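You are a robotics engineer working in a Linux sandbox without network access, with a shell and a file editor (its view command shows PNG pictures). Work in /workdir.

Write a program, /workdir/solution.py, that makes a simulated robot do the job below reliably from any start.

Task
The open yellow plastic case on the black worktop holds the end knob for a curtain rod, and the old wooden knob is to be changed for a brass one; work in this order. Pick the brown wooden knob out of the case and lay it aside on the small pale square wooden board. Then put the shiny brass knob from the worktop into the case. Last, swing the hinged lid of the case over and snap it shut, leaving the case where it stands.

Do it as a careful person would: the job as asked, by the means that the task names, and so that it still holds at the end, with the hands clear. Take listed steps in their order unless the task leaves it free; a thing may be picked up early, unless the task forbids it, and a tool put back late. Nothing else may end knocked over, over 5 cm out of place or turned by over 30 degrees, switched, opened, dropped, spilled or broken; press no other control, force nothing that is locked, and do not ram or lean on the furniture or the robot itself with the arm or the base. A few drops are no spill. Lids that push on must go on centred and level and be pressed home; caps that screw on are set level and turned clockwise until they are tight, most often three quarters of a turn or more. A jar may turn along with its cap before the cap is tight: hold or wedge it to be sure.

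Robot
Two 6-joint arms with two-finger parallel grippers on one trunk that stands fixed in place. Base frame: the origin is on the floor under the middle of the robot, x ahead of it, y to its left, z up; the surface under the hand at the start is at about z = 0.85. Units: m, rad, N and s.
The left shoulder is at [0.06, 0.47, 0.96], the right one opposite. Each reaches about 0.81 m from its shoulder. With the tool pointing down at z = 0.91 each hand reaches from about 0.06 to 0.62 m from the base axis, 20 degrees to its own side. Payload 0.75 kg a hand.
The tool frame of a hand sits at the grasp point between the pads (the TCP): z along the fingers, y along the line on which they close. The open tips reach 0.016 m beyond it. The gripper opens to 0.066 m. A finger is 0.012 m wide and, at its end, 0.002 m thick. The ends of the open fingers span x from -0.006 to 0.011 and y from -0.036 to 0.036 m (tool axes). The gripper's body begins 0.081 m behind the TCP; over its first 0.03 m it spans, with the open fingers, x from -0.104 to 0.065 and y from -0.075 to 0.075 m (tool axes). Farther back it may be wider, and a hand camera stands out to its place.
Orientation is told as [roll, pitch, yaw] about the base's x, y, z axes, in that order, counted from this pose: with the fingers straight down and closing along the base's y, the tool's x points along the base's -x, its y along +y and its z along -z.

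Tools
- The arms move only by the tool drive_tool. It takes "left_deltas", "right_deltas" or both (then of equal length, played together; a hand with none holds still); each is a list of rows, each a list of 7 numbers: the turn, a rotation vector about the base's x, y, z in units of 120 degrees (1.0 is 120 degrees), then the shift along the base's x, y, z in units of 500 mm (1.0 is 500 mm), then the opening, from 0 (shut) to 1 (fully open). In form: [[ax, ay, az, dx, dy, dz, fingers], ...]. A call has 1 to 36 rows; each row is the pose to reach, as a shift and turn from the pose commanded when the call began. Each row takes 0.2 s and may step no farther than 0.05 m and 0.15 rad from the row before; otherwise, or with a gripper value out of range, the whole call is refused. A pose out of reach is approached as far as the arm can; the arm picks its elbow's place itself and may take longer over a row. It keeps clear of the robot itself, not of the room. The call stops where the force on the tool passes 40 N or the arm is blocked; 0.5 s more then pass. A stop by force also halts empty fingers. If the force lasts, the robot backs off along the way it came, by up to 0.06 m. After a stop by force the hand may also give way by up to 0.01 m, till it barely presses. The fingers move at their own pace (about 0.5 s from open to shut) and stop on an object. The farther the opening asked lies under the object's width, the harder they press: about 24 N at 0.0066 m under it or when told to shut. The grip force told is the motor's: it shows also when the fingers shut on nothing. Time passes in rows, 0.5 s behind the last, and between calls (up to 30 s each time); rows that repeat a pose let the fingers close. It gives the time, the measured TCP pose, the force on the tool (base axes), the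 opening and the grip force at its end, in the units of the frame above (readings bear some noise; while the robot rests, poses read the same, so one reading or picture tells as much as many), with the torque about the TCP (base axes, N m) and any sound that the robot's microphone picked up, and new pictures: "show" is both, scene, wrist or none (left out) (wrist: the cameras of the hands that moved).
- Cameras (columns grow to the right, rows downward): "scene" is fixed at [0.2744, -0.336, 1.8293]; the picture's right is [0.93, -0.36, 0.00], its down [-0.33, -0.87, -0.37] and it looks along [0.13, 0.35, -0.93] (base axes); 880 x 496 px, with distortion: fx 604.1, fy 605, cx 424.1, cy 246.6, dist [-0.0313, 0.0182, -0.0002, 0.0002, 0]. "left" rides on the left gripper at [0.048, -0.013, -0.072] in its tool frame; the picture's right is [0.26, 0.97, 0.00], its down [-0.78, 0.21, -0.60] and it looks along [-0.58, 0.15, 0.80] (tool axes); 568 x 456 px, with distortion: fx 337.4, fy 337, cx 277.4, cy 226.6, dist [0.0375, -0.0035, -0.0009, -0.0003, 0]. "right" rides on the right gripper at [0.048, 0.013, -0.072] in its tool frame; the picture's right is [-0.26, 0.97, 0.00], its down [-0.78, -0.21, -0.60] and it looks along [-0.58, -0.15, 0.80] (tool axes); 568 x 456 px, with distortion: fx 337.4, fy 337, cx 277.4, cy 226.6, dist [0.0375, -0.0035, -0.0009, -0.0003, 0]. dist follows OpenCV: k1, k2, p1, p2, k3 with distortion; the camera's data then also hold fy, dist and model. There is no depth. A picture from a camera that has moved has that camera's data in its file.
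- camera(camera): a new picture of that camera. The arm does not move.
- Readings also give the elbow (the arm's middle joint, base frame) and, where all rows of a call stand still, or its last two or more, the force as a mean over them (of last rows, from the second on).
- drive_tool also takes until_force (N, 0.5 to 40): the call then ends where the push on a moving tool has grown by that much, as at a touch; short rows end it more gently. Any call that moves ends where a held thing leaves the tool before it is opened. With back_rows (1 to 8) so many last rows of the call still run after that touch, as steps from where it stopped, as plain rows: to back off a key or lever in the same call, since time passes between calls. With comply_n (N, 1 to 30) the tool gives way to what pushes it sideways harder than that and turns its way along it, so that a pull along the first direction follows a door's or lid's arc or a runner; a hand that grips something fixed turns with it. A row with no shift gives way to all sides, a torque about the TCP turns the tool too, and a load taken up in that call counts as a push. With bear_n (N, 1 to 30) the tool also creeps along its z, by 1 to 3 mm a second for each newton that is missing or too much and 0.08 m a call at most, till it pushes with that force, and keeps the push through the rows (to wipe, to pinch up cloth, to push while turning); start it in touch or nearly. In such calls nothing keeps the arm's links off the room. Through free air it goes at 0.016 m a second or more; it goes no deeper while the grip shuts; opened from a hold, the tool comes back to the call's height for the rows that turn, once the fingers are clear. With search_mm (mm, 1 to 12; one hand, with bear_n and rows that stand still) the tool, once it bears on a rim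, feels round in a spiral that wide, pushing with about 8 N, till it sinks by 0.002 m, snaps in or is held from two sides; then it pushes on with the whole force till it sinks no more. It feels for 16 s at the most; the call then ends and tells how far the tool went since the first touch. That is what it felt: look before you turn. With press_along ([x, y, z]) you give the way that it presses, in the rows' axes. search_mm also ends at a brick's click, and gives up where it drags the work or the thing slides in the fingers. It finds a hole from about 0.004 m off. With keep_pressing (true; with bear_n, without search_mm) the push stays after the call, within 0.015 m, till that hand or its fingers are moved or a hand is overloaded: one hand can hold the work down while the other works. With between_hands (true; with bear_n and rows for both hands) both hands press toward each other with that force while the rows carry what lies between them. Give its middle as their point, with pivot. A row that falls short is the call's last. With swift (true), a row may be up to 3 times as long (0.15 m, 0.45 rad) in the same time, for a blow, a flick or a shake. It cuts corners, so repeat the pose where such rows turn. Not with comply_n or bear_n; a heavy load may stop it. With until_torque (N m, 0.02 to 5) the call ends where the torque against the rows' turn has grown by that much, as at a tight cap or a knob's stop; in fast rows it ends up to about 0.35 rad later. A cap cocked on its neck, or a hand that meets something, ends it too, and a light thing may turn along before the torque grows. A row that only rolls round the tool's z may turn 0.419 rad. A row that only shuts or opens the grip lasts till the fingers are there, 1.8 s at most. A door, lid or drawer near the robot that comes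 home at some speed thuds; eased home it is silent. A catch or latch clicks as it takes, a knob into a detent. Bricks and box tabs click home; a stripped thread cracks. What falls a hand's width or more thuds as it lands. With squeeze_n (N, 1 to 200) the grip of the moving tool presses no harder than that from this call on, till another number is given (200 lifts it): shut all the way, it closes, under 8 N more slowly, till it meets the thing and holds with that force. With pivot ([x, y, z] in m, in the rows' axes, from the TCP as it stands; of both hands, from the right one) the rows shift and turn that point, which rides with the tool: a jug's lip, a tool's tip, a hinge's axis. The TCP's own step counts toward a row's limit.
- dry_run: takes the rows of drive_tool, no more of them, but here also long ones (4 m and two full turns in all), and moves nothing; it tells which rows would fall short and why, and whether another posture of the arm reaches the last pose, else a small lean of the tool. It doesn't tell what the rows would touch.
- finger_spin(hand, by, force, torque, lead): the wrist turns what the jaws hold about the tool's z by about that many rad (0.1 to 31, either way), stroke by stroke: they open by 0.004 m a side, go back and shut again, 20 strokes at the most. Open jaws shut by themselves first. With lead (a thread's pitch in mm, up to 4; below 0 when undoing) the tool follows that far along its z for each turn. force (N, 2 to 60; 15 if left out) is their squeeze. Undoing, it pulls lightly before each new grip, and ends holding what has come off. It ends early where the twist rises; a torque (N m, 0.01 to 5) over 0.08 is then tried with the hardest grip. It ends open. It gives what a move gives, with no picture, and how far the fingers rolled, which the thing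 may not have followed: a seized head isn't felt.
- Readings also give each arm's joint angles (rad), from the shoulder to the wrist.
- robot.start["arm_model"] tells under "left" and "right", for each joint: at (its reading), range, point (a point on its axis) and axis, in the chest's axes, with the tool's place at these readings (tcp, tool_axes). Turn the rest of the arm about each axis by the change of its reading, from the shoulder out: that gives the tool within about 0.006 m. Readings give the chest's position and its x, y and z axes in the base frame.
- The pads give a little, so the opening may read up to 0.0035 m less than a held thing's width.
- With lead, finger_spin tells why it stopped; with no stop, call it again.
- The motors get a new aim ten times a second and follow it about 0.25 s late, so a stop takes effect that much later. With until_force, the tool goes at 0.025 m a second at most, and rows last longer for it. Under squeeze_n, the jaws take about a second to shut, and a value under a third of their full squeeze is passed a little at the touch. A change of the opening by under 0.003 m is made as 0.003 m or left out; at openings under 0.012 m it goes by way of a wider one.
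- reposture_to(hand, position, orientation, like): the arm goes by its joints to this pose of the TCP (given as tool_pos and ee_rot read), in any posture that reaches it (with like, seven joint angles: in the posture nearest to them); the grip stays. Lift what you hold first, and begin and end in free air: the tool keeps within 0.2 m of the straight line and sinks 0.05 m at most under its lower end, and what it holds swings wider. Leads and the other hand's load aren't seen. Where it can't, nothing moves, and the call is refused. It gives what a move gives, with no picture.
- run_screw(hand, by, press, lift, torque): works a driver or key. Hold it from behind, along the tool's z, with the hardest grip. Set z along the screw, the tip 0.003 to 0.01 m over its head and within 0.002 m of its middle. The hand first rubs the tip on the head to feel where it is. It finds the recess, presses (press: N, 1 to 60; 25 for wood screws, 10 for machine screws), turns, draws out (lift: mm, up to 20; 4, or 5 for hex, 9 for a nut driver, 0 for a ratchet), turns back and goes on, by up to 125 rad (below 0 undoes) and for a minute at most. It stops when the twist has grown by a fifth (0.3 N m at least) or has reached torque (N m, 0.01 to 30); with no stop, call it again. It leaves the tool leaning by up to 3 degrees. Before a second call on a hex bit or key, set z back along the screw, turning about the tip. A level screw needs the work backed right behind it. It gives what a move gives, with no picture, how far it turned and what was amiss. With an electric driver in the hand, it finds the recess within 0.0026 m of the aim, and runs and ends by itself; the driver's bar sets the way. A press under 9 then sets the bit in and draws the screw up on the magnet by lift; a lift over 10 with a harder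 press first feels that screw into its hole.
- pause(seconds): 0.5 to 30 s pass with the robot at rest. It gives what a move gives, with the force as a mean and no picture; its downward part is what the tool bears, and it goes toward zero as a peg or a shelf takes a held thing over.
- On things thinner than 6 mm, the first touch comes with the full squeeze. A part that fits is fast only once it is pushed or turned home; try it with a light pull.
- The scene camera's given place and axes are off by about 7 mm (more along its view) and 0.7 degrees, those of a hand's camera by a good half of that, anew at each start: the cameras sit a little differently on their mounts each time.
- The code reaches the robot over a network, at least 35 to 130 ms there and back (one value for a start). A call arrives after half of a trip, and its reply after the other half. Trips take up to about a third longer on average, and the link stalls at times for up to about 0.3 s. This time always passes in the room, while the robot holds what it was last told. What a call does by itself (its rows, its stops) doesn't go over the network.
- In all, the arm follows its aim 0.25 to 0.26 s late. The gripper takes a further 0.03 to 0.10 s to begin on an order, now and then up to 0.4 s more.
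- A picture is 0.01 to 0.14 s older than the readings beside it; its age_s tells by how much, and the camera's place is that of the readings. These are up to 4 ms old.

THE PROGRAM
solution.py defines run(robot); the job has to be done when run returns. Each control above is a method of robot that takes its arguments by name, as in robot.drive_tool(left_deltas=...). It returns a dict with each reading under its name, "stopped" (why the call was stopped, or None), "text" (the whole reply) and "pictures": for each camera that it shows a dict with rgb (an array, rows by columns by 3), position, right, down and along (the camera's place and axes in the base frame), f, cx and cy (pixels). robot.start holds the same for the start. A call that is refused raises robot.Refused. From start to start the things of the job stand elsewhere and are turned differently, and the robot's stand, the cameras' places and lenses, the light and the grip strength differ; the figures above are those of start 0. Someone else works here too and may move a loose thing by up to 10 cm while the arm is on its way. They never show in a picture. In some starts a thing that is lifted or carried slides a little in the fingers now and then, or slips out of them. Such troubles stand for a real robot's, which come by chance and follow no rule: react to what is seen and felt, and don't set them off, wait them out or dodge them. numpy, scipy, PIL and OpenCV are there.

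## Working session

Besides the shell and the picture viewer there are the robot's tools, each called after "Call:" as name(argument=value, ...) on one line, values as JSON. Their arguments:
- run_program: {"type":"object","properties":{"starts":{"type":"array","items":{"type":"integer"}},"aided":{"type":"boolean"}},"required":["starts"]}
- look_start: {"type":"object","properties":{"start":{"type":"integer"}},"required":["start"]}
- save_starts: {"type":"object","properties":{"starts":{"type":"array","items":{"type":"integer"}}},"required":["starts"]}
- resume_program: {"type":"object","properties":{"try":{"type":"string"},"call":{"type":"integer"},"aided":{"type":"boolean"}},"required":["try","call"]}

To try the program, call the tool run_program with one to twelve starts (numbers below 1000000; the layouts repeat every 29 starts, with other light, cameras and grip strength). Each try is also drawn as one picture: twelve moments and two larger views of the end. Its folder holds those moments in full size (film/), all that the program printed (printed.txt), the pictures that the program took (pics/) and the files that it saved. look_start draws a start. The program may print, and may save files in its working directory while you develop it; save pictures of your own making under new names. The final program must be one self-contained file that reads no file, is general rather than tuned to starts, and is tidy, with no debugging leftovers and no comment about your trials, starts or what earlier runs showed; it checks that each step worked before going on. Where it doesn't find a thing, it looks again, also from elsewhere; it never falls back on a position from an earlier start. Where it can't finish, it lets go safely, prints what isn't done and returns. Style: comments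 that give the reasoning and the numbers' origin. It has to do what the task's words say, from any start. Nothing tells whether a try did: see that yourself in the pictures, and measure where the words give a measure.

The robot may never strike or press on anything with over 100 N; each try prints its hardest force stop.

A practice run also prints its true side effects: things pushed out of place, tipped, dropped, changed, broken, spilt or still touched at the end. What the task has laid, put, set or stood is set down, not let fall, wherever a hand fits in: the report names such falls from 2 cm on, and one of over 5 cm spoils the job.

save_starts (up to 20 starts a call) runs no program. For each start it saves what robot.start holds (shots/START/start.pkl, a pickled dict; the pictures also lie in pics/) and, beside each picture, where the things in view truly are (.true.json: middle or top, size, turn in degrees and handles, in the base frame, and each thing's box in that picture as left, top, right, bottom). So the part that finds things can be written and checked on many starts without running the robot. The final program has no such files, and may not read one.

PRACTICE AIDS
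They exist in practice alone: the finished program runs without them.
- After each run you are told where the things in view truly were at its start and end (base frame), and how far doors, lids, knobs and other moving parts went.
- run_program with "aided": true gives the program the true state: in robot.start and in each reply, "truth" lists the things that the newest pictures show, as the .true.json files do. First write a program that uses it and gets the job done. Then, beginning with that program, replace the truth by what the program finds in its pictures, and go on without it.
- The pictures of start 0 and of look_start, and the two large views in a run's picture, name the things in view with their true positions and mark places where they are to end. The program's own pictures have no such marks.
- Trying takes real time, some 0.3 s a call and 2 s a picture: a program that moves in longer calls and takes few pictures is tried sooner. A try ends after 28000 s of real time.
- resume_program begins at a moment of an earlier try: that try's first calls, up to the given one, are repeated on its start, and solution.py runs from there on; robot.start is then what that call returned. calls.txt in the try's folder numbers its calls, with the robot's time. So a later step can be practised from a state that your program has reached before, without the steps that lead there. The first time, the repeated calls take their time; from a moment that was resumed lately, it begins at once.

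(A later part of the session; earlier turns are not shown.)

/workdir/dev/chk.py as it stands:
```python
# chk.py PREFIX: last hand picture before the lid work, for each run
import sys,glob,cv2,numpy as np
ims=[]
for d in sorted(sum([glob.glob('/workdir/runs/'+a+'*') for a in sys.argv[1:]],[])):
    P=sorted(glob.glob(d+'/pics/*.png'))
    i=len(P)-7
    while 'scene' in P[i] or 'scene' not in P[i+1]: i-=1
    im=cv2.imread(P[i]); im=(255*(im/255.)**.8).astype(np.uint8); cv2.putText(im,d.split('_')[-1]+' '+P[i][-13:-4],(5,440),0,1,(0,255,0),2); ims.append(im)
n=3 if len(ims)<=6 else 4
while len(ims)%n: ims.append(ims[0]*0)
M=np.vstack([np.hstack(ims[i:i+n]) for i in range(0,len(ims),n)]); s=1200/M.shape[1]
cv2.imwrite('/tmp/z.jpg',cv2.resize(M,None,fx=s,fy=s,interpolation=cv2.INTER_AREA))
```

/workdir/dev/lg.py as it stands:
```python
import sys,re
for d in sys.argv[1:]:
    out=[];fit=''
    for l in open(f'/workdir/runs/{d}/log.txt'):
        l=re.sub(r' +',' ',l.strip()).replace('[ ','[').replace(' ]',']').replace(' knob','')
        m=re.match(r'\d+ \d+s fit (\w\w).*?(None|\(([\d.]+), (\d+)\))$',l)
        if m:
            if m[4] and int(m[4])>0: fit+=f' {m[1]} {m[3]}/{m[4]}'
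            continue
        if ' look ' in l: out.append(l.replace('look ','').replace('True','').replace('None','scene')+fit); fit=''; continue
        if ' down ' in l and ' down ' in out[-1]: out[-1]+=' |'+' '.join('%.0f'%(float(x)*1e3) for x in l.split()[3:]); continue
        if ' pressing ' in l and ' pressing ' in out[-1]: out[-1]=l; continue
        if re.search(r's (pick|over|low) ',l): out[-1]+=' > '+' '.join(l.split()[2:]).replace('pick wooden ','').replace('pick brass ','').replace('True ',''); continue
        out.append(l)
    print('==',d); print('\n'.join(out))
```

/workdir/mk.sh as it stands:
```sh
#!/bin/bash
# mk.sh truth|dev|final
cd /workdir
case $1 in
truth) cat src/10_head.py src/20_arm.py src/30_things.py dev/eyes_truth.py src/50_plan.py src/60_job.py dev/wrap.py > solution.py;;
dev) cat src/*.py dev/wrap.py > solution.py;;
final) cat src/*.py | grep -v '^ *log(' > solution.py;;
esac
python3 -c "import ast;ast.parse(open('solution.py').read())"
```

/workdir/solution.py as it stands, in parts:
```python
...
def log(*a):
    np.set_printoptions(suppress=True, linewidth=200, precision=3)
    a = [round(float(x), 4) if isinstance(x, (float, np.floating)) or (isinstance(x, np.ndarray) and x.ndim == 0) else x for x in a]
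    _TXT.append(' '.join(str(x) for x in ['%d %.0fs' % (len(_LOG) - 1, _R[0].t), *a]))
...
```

Call:
run_program(starts=[373,441,442,443,453,456])

```text
start 373: the program ran to its end; ended at 189 s after 107 calls; force stops 0; side effects: none; picture: runs/024_start373/film.png
truly, at the start (base frame, m): cabinet knob middle [0.5, 0.05, 0.868], turned -90.0 degrees; ash test square middle [0.308, -0.197, 0.856], turned 39.0 degrees; cabinet knob middle [0.313, 0.271, 0.864], turned -75.0 degrees; lunch box middle [0.5, 0.05, 0.871], turned 0.0 degrees; lunch box lid middle [0.5, 0.162, 0.96], turned to 105.0 degrees (shut 0.0, open 105.0); timber moisture meter switch middle [0.546, 0.295, 0.885], turned to -0.0 degrees (shut 0.0, open 50.0); timber moisture meter middle [0.576, 0.295, 0.863], turned 0.0 degrees
truly, at the end (base frame, m): cabinet knob middle [0.309, -0.197, 0.876], turned -132.0 degrees; ash test square middle [0.308, -0.197, 0.856], turned 39.0 degrees; lunch box middle [0.502, 0.043, 0.872], turned 0.0 degrees; lunch box lid middle [0.502, 0.041, 0.917], turned to -0.0 degrees (shut 0.0, open 105.0); rail with started screws third screw middle [0.505, -0.45, 0.905], slid to 0.0 (shut 0.0, open 0.022); rail with started screws second screw middle [0.505, -0.39, 0.905], slid to 0.0 (shut 0.0, open 0.022); dusty laminate panel middle [0.35, -0.67, 0.859], turned -90.0 degrees; rail with started screws first screw middle [0.505, -0.33, 0.905], slid to 0.0 (shut 0.0, open 0.022); rail with started screws middle [0.505, -0.39, 0.87], turned -90.0 degrees; driver pack release button middle [0.529, 0.398, 0.887], slid to -0.0 (shut 0.0, open 0.004); cordless tool battery pack middle [0.539, 0.454, 0.887], turned -90.0 degrees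; laser distance meter measure button middle [0.555, 0.59, 0.881], slid to -0.0 (shut 0.0, open 0.005); timber moisture meter switch middle [0.546, 0.295, 0.885], turned to -0.0 degrees (shut 0.0, open 50.0); plywood backing board middle [0.6, -0.41, 0.859], turned -90.0 degrees; laser distance meter middle [0.57, 0.59, 0.863], turned 0.0 degrees
truly, parts that move: lunch box lid turns from 0 (shut) to 105 (open) degrees: 105 at the start, -0 to 105 on the way, -0 at the end; timber moisture meter switch turns from 0 (shut) to 50 (open) degrees: -0 at the start, -0 to -0 on the way, -0 at the end; driver pack release button slides from 0 (shut) to 4 (open) mm: -0 at the start, -0 to -0 on the way, -0 at the end; laser distance meter measure button slides from 0 (shut) to 5 (open) mm: -0 at the start, -0 to -0 on the way, -0 at the end; worktop second top drawer slides from 0 (shut) to 367 (open) mm: 0 at the start, 0 to 0 on the way, 0 at the end; hot glue gun trigger slides from 0 (shut) to 14 (open) mm: -0 at the start, -0 to -0 on the way, -0 at the end; worktop first top drawer slides from 0 (shut) to 367 (open) mm: 0 at the start, 0 to 0 on the way, 0 at the end; cordless screwdriver trigger slides from 0 (shut) to 7 (open) mm: -0 at the start, -0 to -0 on the way, -0 at the end
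Stopped while moving the brass knob: stopped in row 5 (left hand): the held thing left the tool; the commanded pose is now the measured one
Done: wooden knob on the board, brass knob in the case, lid snapped shut.

start 441: the program ran to its end; ended at 164 s after 91 calls; force stops 0; side effects: none; picture: runs/024_start441/film.png
truly, at the start (base frame, m): cabinet knob middle [0.5, 0.05, 0.868], turned -90.0 degrees; ash test square middle [0.464, -0.154, 0.856], turned -96.0 degrees; cabinet knob middle [0.379, 0.325, 0.864], turned -114.0 degrees; lunch box middle [0.5, 0.05, 0.871], turned 0.0 degrees; lunch box lid middle [0.5, 0.162, 0.96], turned to 105.0 degrees (shut 0.0, open 105.0); timber moisture meter switch middle [0.546, 0.295, 0.885], turned to -0.0 degrees (shut 0.0, open 50.0); timber moisture meter middle [0.576, 0.295, 0.863], turned 0.0 degrees; driver pack release button middle [0.529, 0.398, 0.887], slid to -0.0 (shut 0.0, open 0.004); rail with started screws first screw middle [0.505, -0.33, 0.905], slid to 0.0 (shut 0.0, open 0.022); cordless tool battery pack middle [0.539, 0.454, 0.887], turned -90.0 degrees; rail with started screws second screw middle [0.505, -0.39, 0.905], slid to 0.0 (shut 0.0, open 0.022)
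truly, at the end (base frame, m): cabinet knob middle [0.469, -0.157, 0.876], turned -95.0 degrees; ash test square middle [0.464, -0.154, 0.856], turned -96.0 degrees; lunch box middle [0.5, 0.049, 0.871], turned 0.0 degrees; lunch box lid middle [0.5, 0.046, 0.917], turned to -0.0 degrees (shut 0.0, open 105.0); rail with started screws third screw middle [0.505, -0.45, 0.905], slid to 0.0 (shut 0.0, open 0.022); rail with started screws second screw middle [0.505, -0.39, 0.905], slid to 0.0 (shut 0.0, open 0.022); dusty laminate panel middle [0.35, -0.67, 0.859], turned -90.0 degrees; rail with started screws first screw middle [0.505, -0.33, 0.905], slid to 0.0 (shut 0.0, open 0.022); rail with started screws middle [0.505, -0.39, 0.87], turned -90.0 degrees; driver pack release button middle [0.529, 0.398, 0.887], slid to -0.0 (shut 0.0, open 0.004); cordless tool battery pack middle [0.539, 0.454, 0.887], turned -90.0 degrees; laser distance meter measure button middle [0.555, 0.59, 0.881], slid to -0.0 (shut 0.0, open 0.005); timber moisture meter switch middle [0.546, 0.295, 0.885], turned to -0.0 degrees (shut 0.0, open 50.0)
truly, parts that move: lunch box lid turns from 0 (shut) to 105 (open) degrees: 105 at the start, -0 to 105 on the way, -0 at the end; timber moisture meter switch turns from 0 (shut) to 50 (open) degrees: -0 at the start, -0 to -0 on the way, -0 at the end; driver pack release button slides from 0 (shut) to 4 (open) mm: -0 at the start, -0 to -0 on the way, -0 at the end; rail with started screws first screw slides from 0 (shut) to 22 (open) mm: 0 at the start, 0 to 0 on the way, 0 at the end; rail with started screws second screw slides from 0 (shut) to 22 (open) mm: 0 at the start, 0 to 0 on the way, 0 at the end; laser distance meter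 measure button slides from 0 (shut) to 5 (open) mm: -0 at the start, -0 to -0 on the way, -0 at the end; rail with started screws third screw slides from 0 (shut) to 22 (open) mm: 0 at the start, 0 to 0 on the way, 0 at the end; cordless screwdriver trigger slides from 0 (shut) to 7 (open) mm: -0 at the start, -0 to -0 on the way, -0 at the end
Done: wooden knob on the board, brass knob in the case, lid snapped shut.

start 442: the program ran to its end; ended at 141 s after 80 calls; force stops 0; side effects: none; picture: runs/024_start442/film.png
truly, at the start (base frame, m): cabinet knob middle [0.5, 0.05, 0.868], turned -90.0 degrees; ash test square middle [0.379, -0.164, 0.856], turned 67.0 degrees; cabinet knob middle [0.363, 0.191, 0.864], turned 10.0 degrees; lunch box middle [0.5, 0.05, 0.871], turned 0.0 degrees; lunch box lid middle [0.5, 0.162, 0.96], turned to 105.0 degrees (shut 0.0, open 105.0); rail with started screws first screw middle [0.505, -0.33, 0.905], slid to 0.0 (shut 0.0, open 0.022); timber moisture meter switch middle [0.546, 0.295, 0.885], turned to -0.0 degrees (shut 0.0, open 50.0); rail with started screws second screw middle [0.505, -0.39, 0.905], slid to 0.0 (shut 0.0, open 0.022); timber moisture meter middle [0.576, 0.295, 0.863], turned 0.0 degrees
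truly, at the end (base frame, m): cabinet knob middle [0.38, -0.159, 0.876], turned -65.0 degrees; ash test square middle [0.379, -0.164, 0.856], turned 67.0 degrees; lunch box middle [0.5, 0.05, 0.872], turned 0.0 degrees; lunch box lid middle [0.5, 0.047, 0.917], turned to -0.0 degrees (shut 0.0, open 105.0); rail with started screws third screw middle [0.505, -0.45, 0.905], slid to 0.0 (shut 0.0, open 0.022); rail with started screws second screw middle [0.505, -0.39, 0.905], slid to 0.0 (shut 0.0, open 0.022); dusty laminate panel middle [0.35, -0.67, 0.859], turned -90.0 degrees; rail with started screws first screw middle [0.505, -0.33, 0.905], slid to 0.0 (shut 0.0, open 0.022); rail with started screws middle [0.505, -0.39, 0.87], turned -90.0 degrees; driver pack release button middle [0.529, 0.398, 0.887], slid to -0.0 (shut 0.0, open 0.004); cordless tool battery pack middle [0.539, 0.454, 0.887], turned -90.0 degrees; laser distance meter measure button middle [0.555, 0.59, 0.881], slid to -0.0 (shut 0.0, open 0.005); timber moisture meter switch middle [0.546, 0.295, 0.885], turned to -0.0 degrees (shut 0.0, open 50.0); laser distance meter middle [0.57, 0.59, 0.863], turned 0.0 degrees
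truly, parts that move: lunch box lid turns from 0 (shut) to 105 (open) degrees: 105 at the start, -0 to 105 on the way, -0 at the end; rail with started screws first screw slides from 0 (shut) to 22 (open) mm: 0 at the start, 0 to 0 on the way, 0 at the end; timber moisture meter switch turns from 0 (shut) to 50 (open) degrees: -0 at the start, -0 to -0 on the way, -0 at the end; rail with started screws second screw slides from 0 (shut) to 22 (open) mm: 0 at the start, 0 to 0 on the way, 0 at the end; driver pack release button slides from 0 (shut) to 4 (open) mm: -0 at the start, -0 to -0 on the way, -0 at the end; laser distance meter measure button slides from 0 (shut) to 5 (open) mm: -0 at the start, -0 to -0 on the way, -0 at the end; cordless screwdriver trigger slides from 0 (shut) to 7 (open) mm: -0 at the start, -0 to -0 on the way, -0 at the end; worktop first top drawer slides from 0 (shut) to 367 (open) mm: 0 at the start, 0 to 0 on the way, 0 at the end
Done: wooden knob on the board, brass knob in the case, lid snapped shut.

start 443: the program ran to its end; ended at 168 s after 87 calls; force stops 0; side effects: none; picture: runs/024_start443/film.png
truly, at the start (base frame, m): cabinet knob middle [0.55, 0.05, 0.868], turned -90.0 degrees; ash test square middle [0.381, -0.245, 0.856], turned -163.0 degrees; cabinet knob middle [0.509, 0.355, 0.864], turned 67.0 degrees; lunch box middle [0.55, 0.05, 0.871], turned 0.0 degrees; lunch box lid middle [0.55, 0.162, 0.96], turned to 105.0 degrees (shut 0.0, open 105.0); timber moisture meter switch middle [0.596, 0.295, 0.885], turned to -0.0 degrees (shut 0.0, open 50.0); driver pack release button middle [0.579, 0.398, 0.887], slid to -0.0 (shut 0.0, open 0.004); timber moisture meter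 middle [0.626, 0.295, 0.863], turned 0.0 degrees; rail with started screws first screw middle [0.555, -0.33, 0.905], slid to 0.0 (shut 0.0, open 0.022)
truly, at the end (base frame, m): cabinet knob middle [0.374, -0.243, 0.876], turned -79.0 degrees; ash test square middle [0.382, -0.244, 0.856], turned -162.0 degrees; lunch box middle [0.555, 0.044, 0.872], turned 1.0 degrees; lunch box lid middle [0.555, 0.042, 0.917], turned to -0.0 degrees (shut 0.0, open 105.0); dusty laminate panel middle [0.4, -0.67, 0.859], turned -90.0 degrees; rail with started screws third screw middle [0.555, -0.45, 0.905], slid to 0.0 (shut 0.0, open 0.022); rail with started screws second screw middle [0.555, -0.39, 0.905], slid to 0.0 (shut 0.0, open 0.022); rail with started screws first screw middle [0.555, -0.33, 0.905], slid to 0.0 (shut 0.0, open 0.022); rail with started screws middle [0.555, -0.39, 0.87], turned -90.0 degrees; driver pack release button middle [0.579, 0.398, 0.887], slid to -0.0 (shut 0.0, open 0.004); cordless tool battery pack middle [0.589, 0.454, 0.887], turned -90.0 degrees
truly, parts that move: lunch box lid turns from 0 (shut) to 105 (open) degrees: 105 at the start, -0 to 105 on the way, -0 at the end; timber moisture meter switch turns from 0 (shut) to 50 (open) degrees: -0 at the start, -0 to -0 on the way, -0 at the end; driver pack release button slides from 0 (shut) to 4 (open) mm: -0 at the start, -0 to -0 on the way, -0 at the end; rail with started screws first screw slides from 0 (shut) to 22 (open) mm: 0 at the start, 0 to 0 on the way, 0 at the end; rail with started screws third screw slides from 0 (shut) to 22 (open) mm: 0 at the start, 0 to 0 on the way, 0 at the end; rail with started screws second screw slides from 0 (shut) to 22 (open)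 mm: 0 at the start, 0 to 0 on the way, 0 at the end; worktop second top drawer slides from 0 (shut) to 367 (open) mm: 0 at the start, 0 to 0 on the way, 0 at the end; cordless screwdriver trigger slides from 0 (shut) to 7 (open) mm: -0 at the start, -0 to -0 on the way, -0 at the end
Done: wooden knob on the board, brass knob in the case, lid snapped shut.

start 453: the program ran to its end; ended at 134 s after 81 calls; force stops 0; side effects: none; picture: runs/024_start453/film.png
truly, at the start (base frame, m): cabinet knob middle [0.55, 0.0, 0.868], turned -90.0 degrees; ash test square middle [0.332, -0.193, 0.856], turned -157.0 degrees; cabinet knob middle [0.364, 0.281, 0.864], turned -6.0 degrees; lunch box middle [0.55, 0.0, 0.871], turned 0.0 degrees; lunch box lid middle [0.55, 0.112, 0.96], turned to 105.0 degrees (shut 0.0, open 105.0); timber moisture meter switch middle [0.596, 0.245, 0.885], turned to -0.0 degrees (shut 0.0, open 50.0)
truly, at the end (base frame, m): cabinet knob middle [0.336, -0.192, 0.876], turned -128.0 degrees; ash test square middle [0.332, -0.193, 0.856], turned -157.0 degrees; lunch box middle [0.553, 0.004, 0.872], turned 0.0 degrees; lunch box lid middle [0.553, 0.001, 0.917], turned to -0.0 degrees (shut 0.0, open 105.0); rail with started screws third screw middle [0.555, -0.5, 0.905], slid to 0.0 (shut 0.0, open 0.022); rail with started screws second screw middle [0.555, -0.44, 0.905], slid to 0.0 (shut 0.0, open 0.022); rail with started screws first screw middle [0.555, -0.38, 0.905], slid to 0.0 (shut 0.0, open 0.022); dusty laminate panel middle [0.4, -0.72, 0.859], turned -90.0 degrees; rail with started screws middle [0.555, -0.44, 0.87], turned -90.0 degrees; cordless tool battery pack middle [0.589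, 0.404, 0.887], turned -90.0 degrees; driver pack release button middle [0.579, 0.348, 0.887], slid to -0.0 (shut 0.0, open 0.004)
truly, parts that move: lunch box lid turns from 0 (shut) to 105 (open) degrees: 105 at the start, -0 to 105 on the way, -0 at the end; timber moisture meter switch turns from 0 (shut) to 50 (open) degrees: -0 at the start, -0 to -0 on the way, -0 at the end; driver pack release button slides from 0 (shut) to 4 (open) mm: -0 at the start, -0 to -0 on the way, -0 at the end; laser distance meter measure button slides from 0 (shut) to 5 (open) mm: -0 at the start, -0 to -0 on the way, -0 at the end; rail with started screws third screw slides from 0 (shut) to 22 (open) mm: 0 at the start, 0 to 0 on the way, 0 at the end; rail with started screws second screw slides from 0 (shut) to 22 (open) mm: 0 at the start, 0 to 0 on the way, 0 at the end; rail with started screws first screw slides from 0 (shut) to 22 (open) mm: 0 at the start, 0 to 0 on the way, 0 at the end; worktop second top drawer slides from 0 (shut) to 367 (open) mm: 0 at the start, 0 to 0 on the way, 0 at the end
Done: wooden knob on the board, brass knob in the case, lid snapped shut.

start 456: the program ran to its end; ended at 149 s after 86 calls; force stops 0; side effects: none; picture: runs/024_start456/film.png
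truly, at the start (base frame, m): cabinet knob middle [0.55, 0.0, 0.868], turned -90.0 degrees; ash test square middle [0.479, -0.245, 0.856], turned -101.0 degrees; cabinet knob middle [0.344, 0.151, 0.864], turned 78.0 degrees; lunch box middle [0.55, 0.0, 0.871], turned 0.0 degrees; lunch box lid middle [0.55, 0.112, 0.96], turned to 105.0 degrees (shut 0.0, open 105.0)
truly, at the end (base frame, m): cabinet knob middle [0.483, -0.248, 0.876], turned -87.0 degrees; ash test square middle [0.479, -0.245, 0.856], turned -101.0 degrees; lunch box middle [0.552, 0.001, 0.872], turned 0.0 degrees; lunch box lid middle [0.552, -0.001, 0.917], turned to -0.0 degrees (shut 0.0, open 105.0); rail with started screws second screw middle [0.555, -0.44, 0.905], slid to 0.0 (shut 0.0, open 0.022); rail with started screws third screw middle [0.555, -0.5, 0.905], slid to 0.0 (shut 0.0, open 0.022); rail with started screws first screw middle [0.555, -0.38, 0.905], slid to 0.0 (shut 0.0, open 0.022); dusty laminate panel middle [0.4, -0.72, 0.859], turned -90.0 degrees; rail with started screws middle [0.555, -0.44, 0.87], turned -90.0 degrees; cordless tool battery pack middle [0.589, 0.404, 0.887], turned -90.0 degrees; driver pack release button middle [0.579, 0.348, 0.887], slid to -0.0 (shut 0.0, open 0.004)
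truly, parts that move: lunch box lid turns from 0 (shut) to 105 (open) degrees: 105 at the start, -0 to 105 on the way, -0 at the end; driver pack release button slides from 0 (shut) to 4 (open) mm: -0 at the start, -0 to -0 on the way, -0 at the end; laser distance meter measure button slides from 0 (shut) to 5 (open) mm: -0 at the start, -0 to -0 on the way, -0 at the end; rail with started screws third screw slides from 0 (shut) to 22 (open) mm: 0 at the start, 0 to 0 on the way, 0 at the end; rail with started screws second screw slides from 0 (shut) to 22 (open) mm: 0 at the start, 0 to 0 on the way, 0 at the end; rail with started screws first screw slides from 0 (shut) to 22 (open) mm: 0 at the start, 0 to 0 on the way, 0 at the end; worktop second top drawer slides from 0 (shut) to 367 (open) mm: 0 at the start, 0 to 0 on the way, 0 at the end; timber moisture meter switch turns from 0 (shut) to 50 (open) degrees: -0 at the start, -0 to -0 on the way, -0 at the end
Done: wooden knob on the board, brass knob in the case, lid snapped shut.
```

```bash
cd /workdir; python3 dev/chk.py 024; python3 /tmp/f.py | grep 024_; python3 dev/lg.py 024_start373 | cut -c1-190 | sed -n 5,45p; for d in runs/024_*; do grep -h " plan " $d/log.txt | cut -c1-150; done
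```

```text
024_start373 min spare 0.026 at 17 right [0.5025 0.0443 0.8778] | maxF 34.4 spare 0.027
024_start441 min spare 0.030 at 69 left [0.4483 0.0451 0.9997] | maxF 30.5 spare 0.037
024_start442 min spare 0.020 at 16 right [0.5002 0.0428 0.8857] | maxF 32.1 spare 0.021
024_start443 min spare 0.018 at 20 right [0.5502 0.0444 0.8806] | maxF 27.7 spare 0.029
024_start453 min spare 0.016 at 54 left [0.5175 0.007  0.8811] | maxF 31.3 spare 0.016
024_start456 min spare 0.036 at 56 right [ 0.5515 -0.004   0.8837] | maxF 29.3 spare 0.055
5 7s plan wooden [0.499 0.04 0. 0. 0.004] right [69. 32. 0. 97.] 0.066 0.066 pale board [-0. 0. 0.]
7 17s right wooden  ye 0.86/138 wo 0.93/75 > [-10.4 -1.2 105.5] [0.5 0.042 0. 0. 0.004] [-0.6 -3.4 7.] [3.6 -1. -1.7]
8 17s right wooden  ye 0.85/137 wo 0.92/74
8 17s plan wooden [0.5 0.042 0. 0. 0.004] right [39. 36. 0. -3.] 0.038 0.066 pale board [-0. 0. 0.]
10 24s right wooden  ye 0.79/125 wo 0.92/76 > [-5.8 -5.4 104.] [0.501 0.041 0. 0. 0.004] [-3.4 -1.9 5.] [4.1 -0.2 -0.3]
12 26s right follow wo 0.96/78 > [3.7 0.2 58.5] [0.501 0.041 0. 0. 0.004] [-1.9 -1.9 3.6] [4.1 -0.3 -0.3]
14 29s right follow wo 0.92/80 > [-3.5 0.5 19.6] [0.501 0.041 0. 0. 0.004] [-1.5 -2.4 3.5] [4.1 -0.3 -0.3]
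16 30s right follow wo 0.9/74 > [1.5 -1.4 -1.2] [0.501 0.041 0. 0. 0.004] [-1. -2.1 3.7] [4.1 -0.4 -0.3]
17 32s width 0.0279
21 40s right pale board  ye 0.92/17 pa 0.98/41 > over pale board 0.0176 [0.308 -0.205 0.668] [-10.9 -1.8 -2.6] [3.5 2.7 0.5]
23 42s right pale board  ye 0.97/6 pa 0.98/53 > low [-11.6 -1.6 -4.8] [3. 2.4 -0.2]
25 44s down 0.0039 0.0 |2 2 |2 6
31 51s right wooden  ye 0.8/11 pa 1.0/49 wo 0.91/75
33 55s scene brass  ye 0.94/108 pa 0.96/78 br 0.92/29
33 55s plan brass [0.314 0.26 0. 0. 0.] left [10. 32. 0. 6.] 0.066 0.054 yellow case [-0. -0. 0.]
35 64s left brass  ye 1.0/2 br 0.87/73 > [2.2 5.9 100.1] [0.306 0.268 0. 0. 0.] [-10.3 -1.4 0.3] [-0.4 0.9 -0.]
37 66s left follow br 0.82/77 > [0.5 -0.4 54.6] [0.306 0.268 0. 0. 0.] [-9.7 -1.1 -0.3] [-0.3 0.9 -0.]
39 68s left follow br 0.8/78 > [0.2 -0.7 19.5] [0.306 0.268 0. 0. 0.] [-8.1 -0.6 -1.] [-0.4 1. -0.]
41 70s left follow br 0.76/84 > [1.1 -0.7 -2.7] [0.306 0.268 0. 0. 0.] [-6.4 0. -2.2] [-0.4 1.1 -0.1]
43 71s left follow br 0.7/84 > [0.3 -0.1 2.3] [0.306 0.268 0. 0. 0.] [-6.7 0. -2.] [-0.4 1.2 -0.1]
44 73s width 0.0283
45 75s !! stopped in row 5 (left hand): the held thing left the tool; the commanded pose is now the measured one None
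50 81s left brass  ye 0.77/3 br 0.63/75
50 81s plan brass [0.295 0.301 1.818 1.38 0.] left [14. 32. 0. 6.] 0.066 0.054 yellow case [-0. -0. 0.]
52 92s left brass False br 0.52/78 > False [2.3 1.6 111.7] [0.295 0.301 1.818 1.38 0.] [-8.1 -0.8 8.5] [0.5 0.7 0.4]
53 92s left brass False br 0.51/77
55 97s scene brass False ye 0.93/108 pa 0.97/78 br 0.71/31
56 101s best left 0.0 [0.258 0.328 1.09] [0. 0. -1.]
57 101s left brass  ye 0.92/61 br 0.53/66
57 101s plan brass [0.289 0.293 1.869 1.372 0.] left [-78. 26. 0. 6.] 0.066 0.054 yellow case [-0. -0. 0.]
59 112s left brass  ye 0.82/55 pa 0.92/48 br 0.8/70 > [-2. 0.3 110.7] [0.289 0.29 1.879 1.371 0.] [-1.5 -9.1 1.4] [-1. 0.8 0.2]
61 114s left follow br 0.84/71 > [-2. 1.5 55.5] [0.289 0.29 1.855 1.364 0.] [-1.9 -7.5 2.2] [-1. 0.8 0.2]
63 115s left follow br 0.91/72 > [-0.2 0.5 18.5] [0.289 0.29 1.879 1.361 0.] [-1.8 -8.1 0.8] [-1.1 0.8 0.2]
65 117s left follow br 0.82/72 > [-2.3 0.5 6.3] [0.289 0.29 1.872 1.362 0.] [-3.1 -4.5 4.8] [-1.1 0.8 0.2]
67 118s left follow br 0.83/71 > [-0.7 -0.6 1.] [0.289 0.29 1.846 1.365 0.] [-3.2 -4.5 4.3] [-1. 0.8 0.2]
68 120s width 0.0275
74 131s left yellow case  ye 0.82/49 > over yellow case 0.0082 [0.499 0.041 6.279 1.822] [-1.3 -5.4 -1.] [-1.4 1. -0.3]
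76 132s left yellow case  ye 0.98/39 > low [-1.6 -6.2 -1.] [-0.8 0.9 -0.3]
78 135s down -0.0011 0.0 |-3 2 |-3 6
84 142s left brass  ye 0.76/108 br 0.69/73
87 150s scene yellow case  ye 0.93/106 pa 0.96/78
5 7s plan wooden knob [0.499 0.04  0.    0.    0.004] right [69. 32.  0. 97.] 0.066 0.066 pale board [-0.  0.  0.]
8 17s plan wooden knob [0.5   0.042 0.    0.    0.004] right [39. 36.  0. -3.] 0.038 0.066 pale board [-0.  0.  0.]
33 55s plan brass knob [0.314 0.26  0.    0.    0.   ] left [10. 32.  0.  6.] 0.066 0.054 yellow case [-0. -0.  0.]
50 81s plan brass knob [0.295 0.301 1.818 1.38  0.   ] left [14. 32.  0.  6.] 0.066 0.054 yellow case [-0. -0.  0.]
57 101s plan brass knob [0.289 0.293 1.869 1.372 0.   ] left [-78.  26.   0.   6.] 0.066 0.054 yellow case [-0. -0.  0.]
5 7s plan wooden knob [0.491 0.04  0.    0.    0.004] right [70. 32.  0. 78.] 0.066 0.066 pale board [-0.  0.  0.]
8 16s plan wooden knob [0.492 0.042 0.    0.    0.004] right [40. 36.  0. -2.] 0.038 0.066 pale board [-0.  0.  0.]
19 40s plan wooden knob [0.427 0.059 0.    0.    0.004] right [15. 26. 15.  8.] 0.054 0.066 pale board [-0.  0.  0.]
44 78s plan brass knob [0.365 0.314 0.    0.    0.   ] left [23. 26.  0.  5.] 0.066 0.066 yellow case [-0.  0.  0.]
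5 6s plan wooden knob [0.492 0.036 0.    0.    0.004] right [70. 32.  0. 94.] 0.066 0.066 pale board [-0. -0.  0.]
32 51s plan brass knob [0.357 0.18  0.    0.    0.   ] left [-104.   32.    0.    5.] 0.066 0.054 yellow case [-0. -0.  0.]
5 6s plan wooden knob [0.542 0.067 0.    0.    0.004] left [ 0. 26.  0. -9.] 0.066 0.066 yellow case [-0.18 -0.1   0.  ]
9 28s plan wooden knob [0.542 0.065 0.    0.    0.004] right [ 78.  40. -15.  88.] 0.066 0.066 pale board [-0.  0.  0.]
36 76s plan brass knob [0.501 0.375 0.    0.    0.   ] left [28. 32.  0.  8.] 0.066 0.054 yellow case [-0.035 -0.     0.   ]
5 7s plan wooden knob [0.54  0.006 0.    0.    0.004] right [35. 32.  0. -3.] 0.044 0.066 pale board [-0.  0.  0.]
30 47s plan brass knob [0.353 0.289 0.    0.    0.   ] left [18. 40.  0.  4.] 0.066 0.054 yellow case [-0.035 -0.     0.   ]
5 6s plan wooden knob [ 0.545 -0.005  0.     0.     0.004] right [ 34.  32.   0. -12.] 0.044 0.066 pale board [-0.  0.  0.]
14 27s plan wooden knob [0.477 0.004 0.    0.    0.004] right [19. 20. 15. 18.] 0.066 0.066 pale board [-0.  0.  0.]
38 64s plan brass knob [0.338 0.147 0.    0.    0.   ] right [66. 36.  0. 34.] 0.066 0.038 yellow case [-0. -0.  0.]
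```

View /tmp/z.jpg

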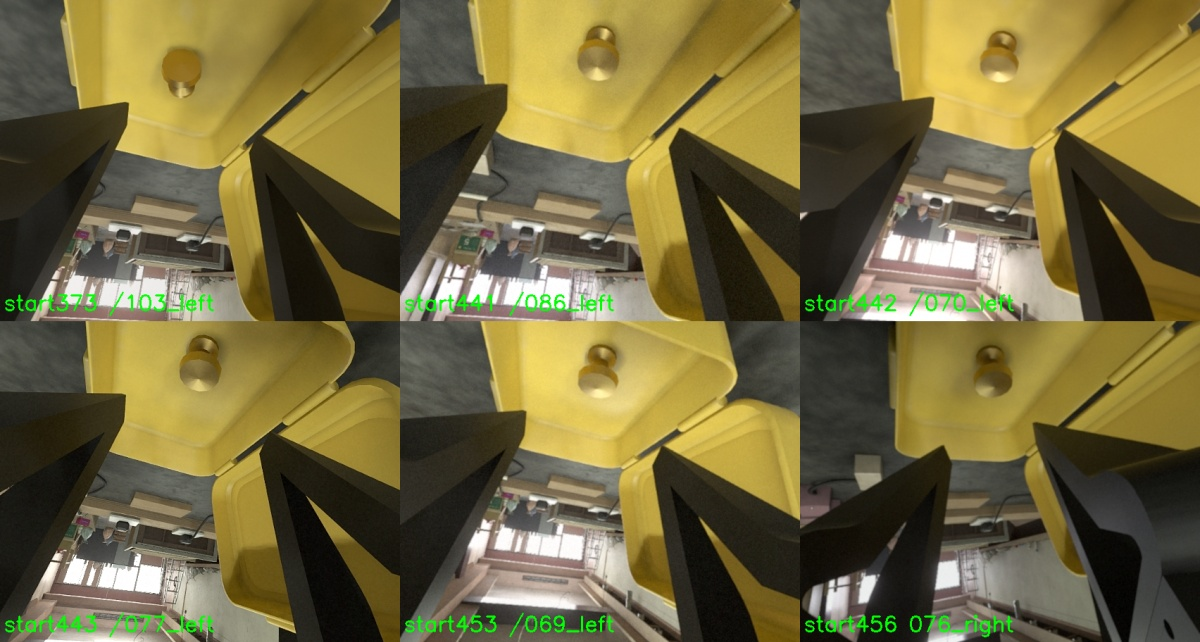

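```bash
cd /workdir; ./mk.sh final; md5sum solution.py; awk 'length>100' solution.py | wc -l; grep -c "^ *log(" solution.py; cp solution.py /tmp/final_025.py
```

```text
c35d24974c77f764067665816f90d998  solution.py
0
0
```

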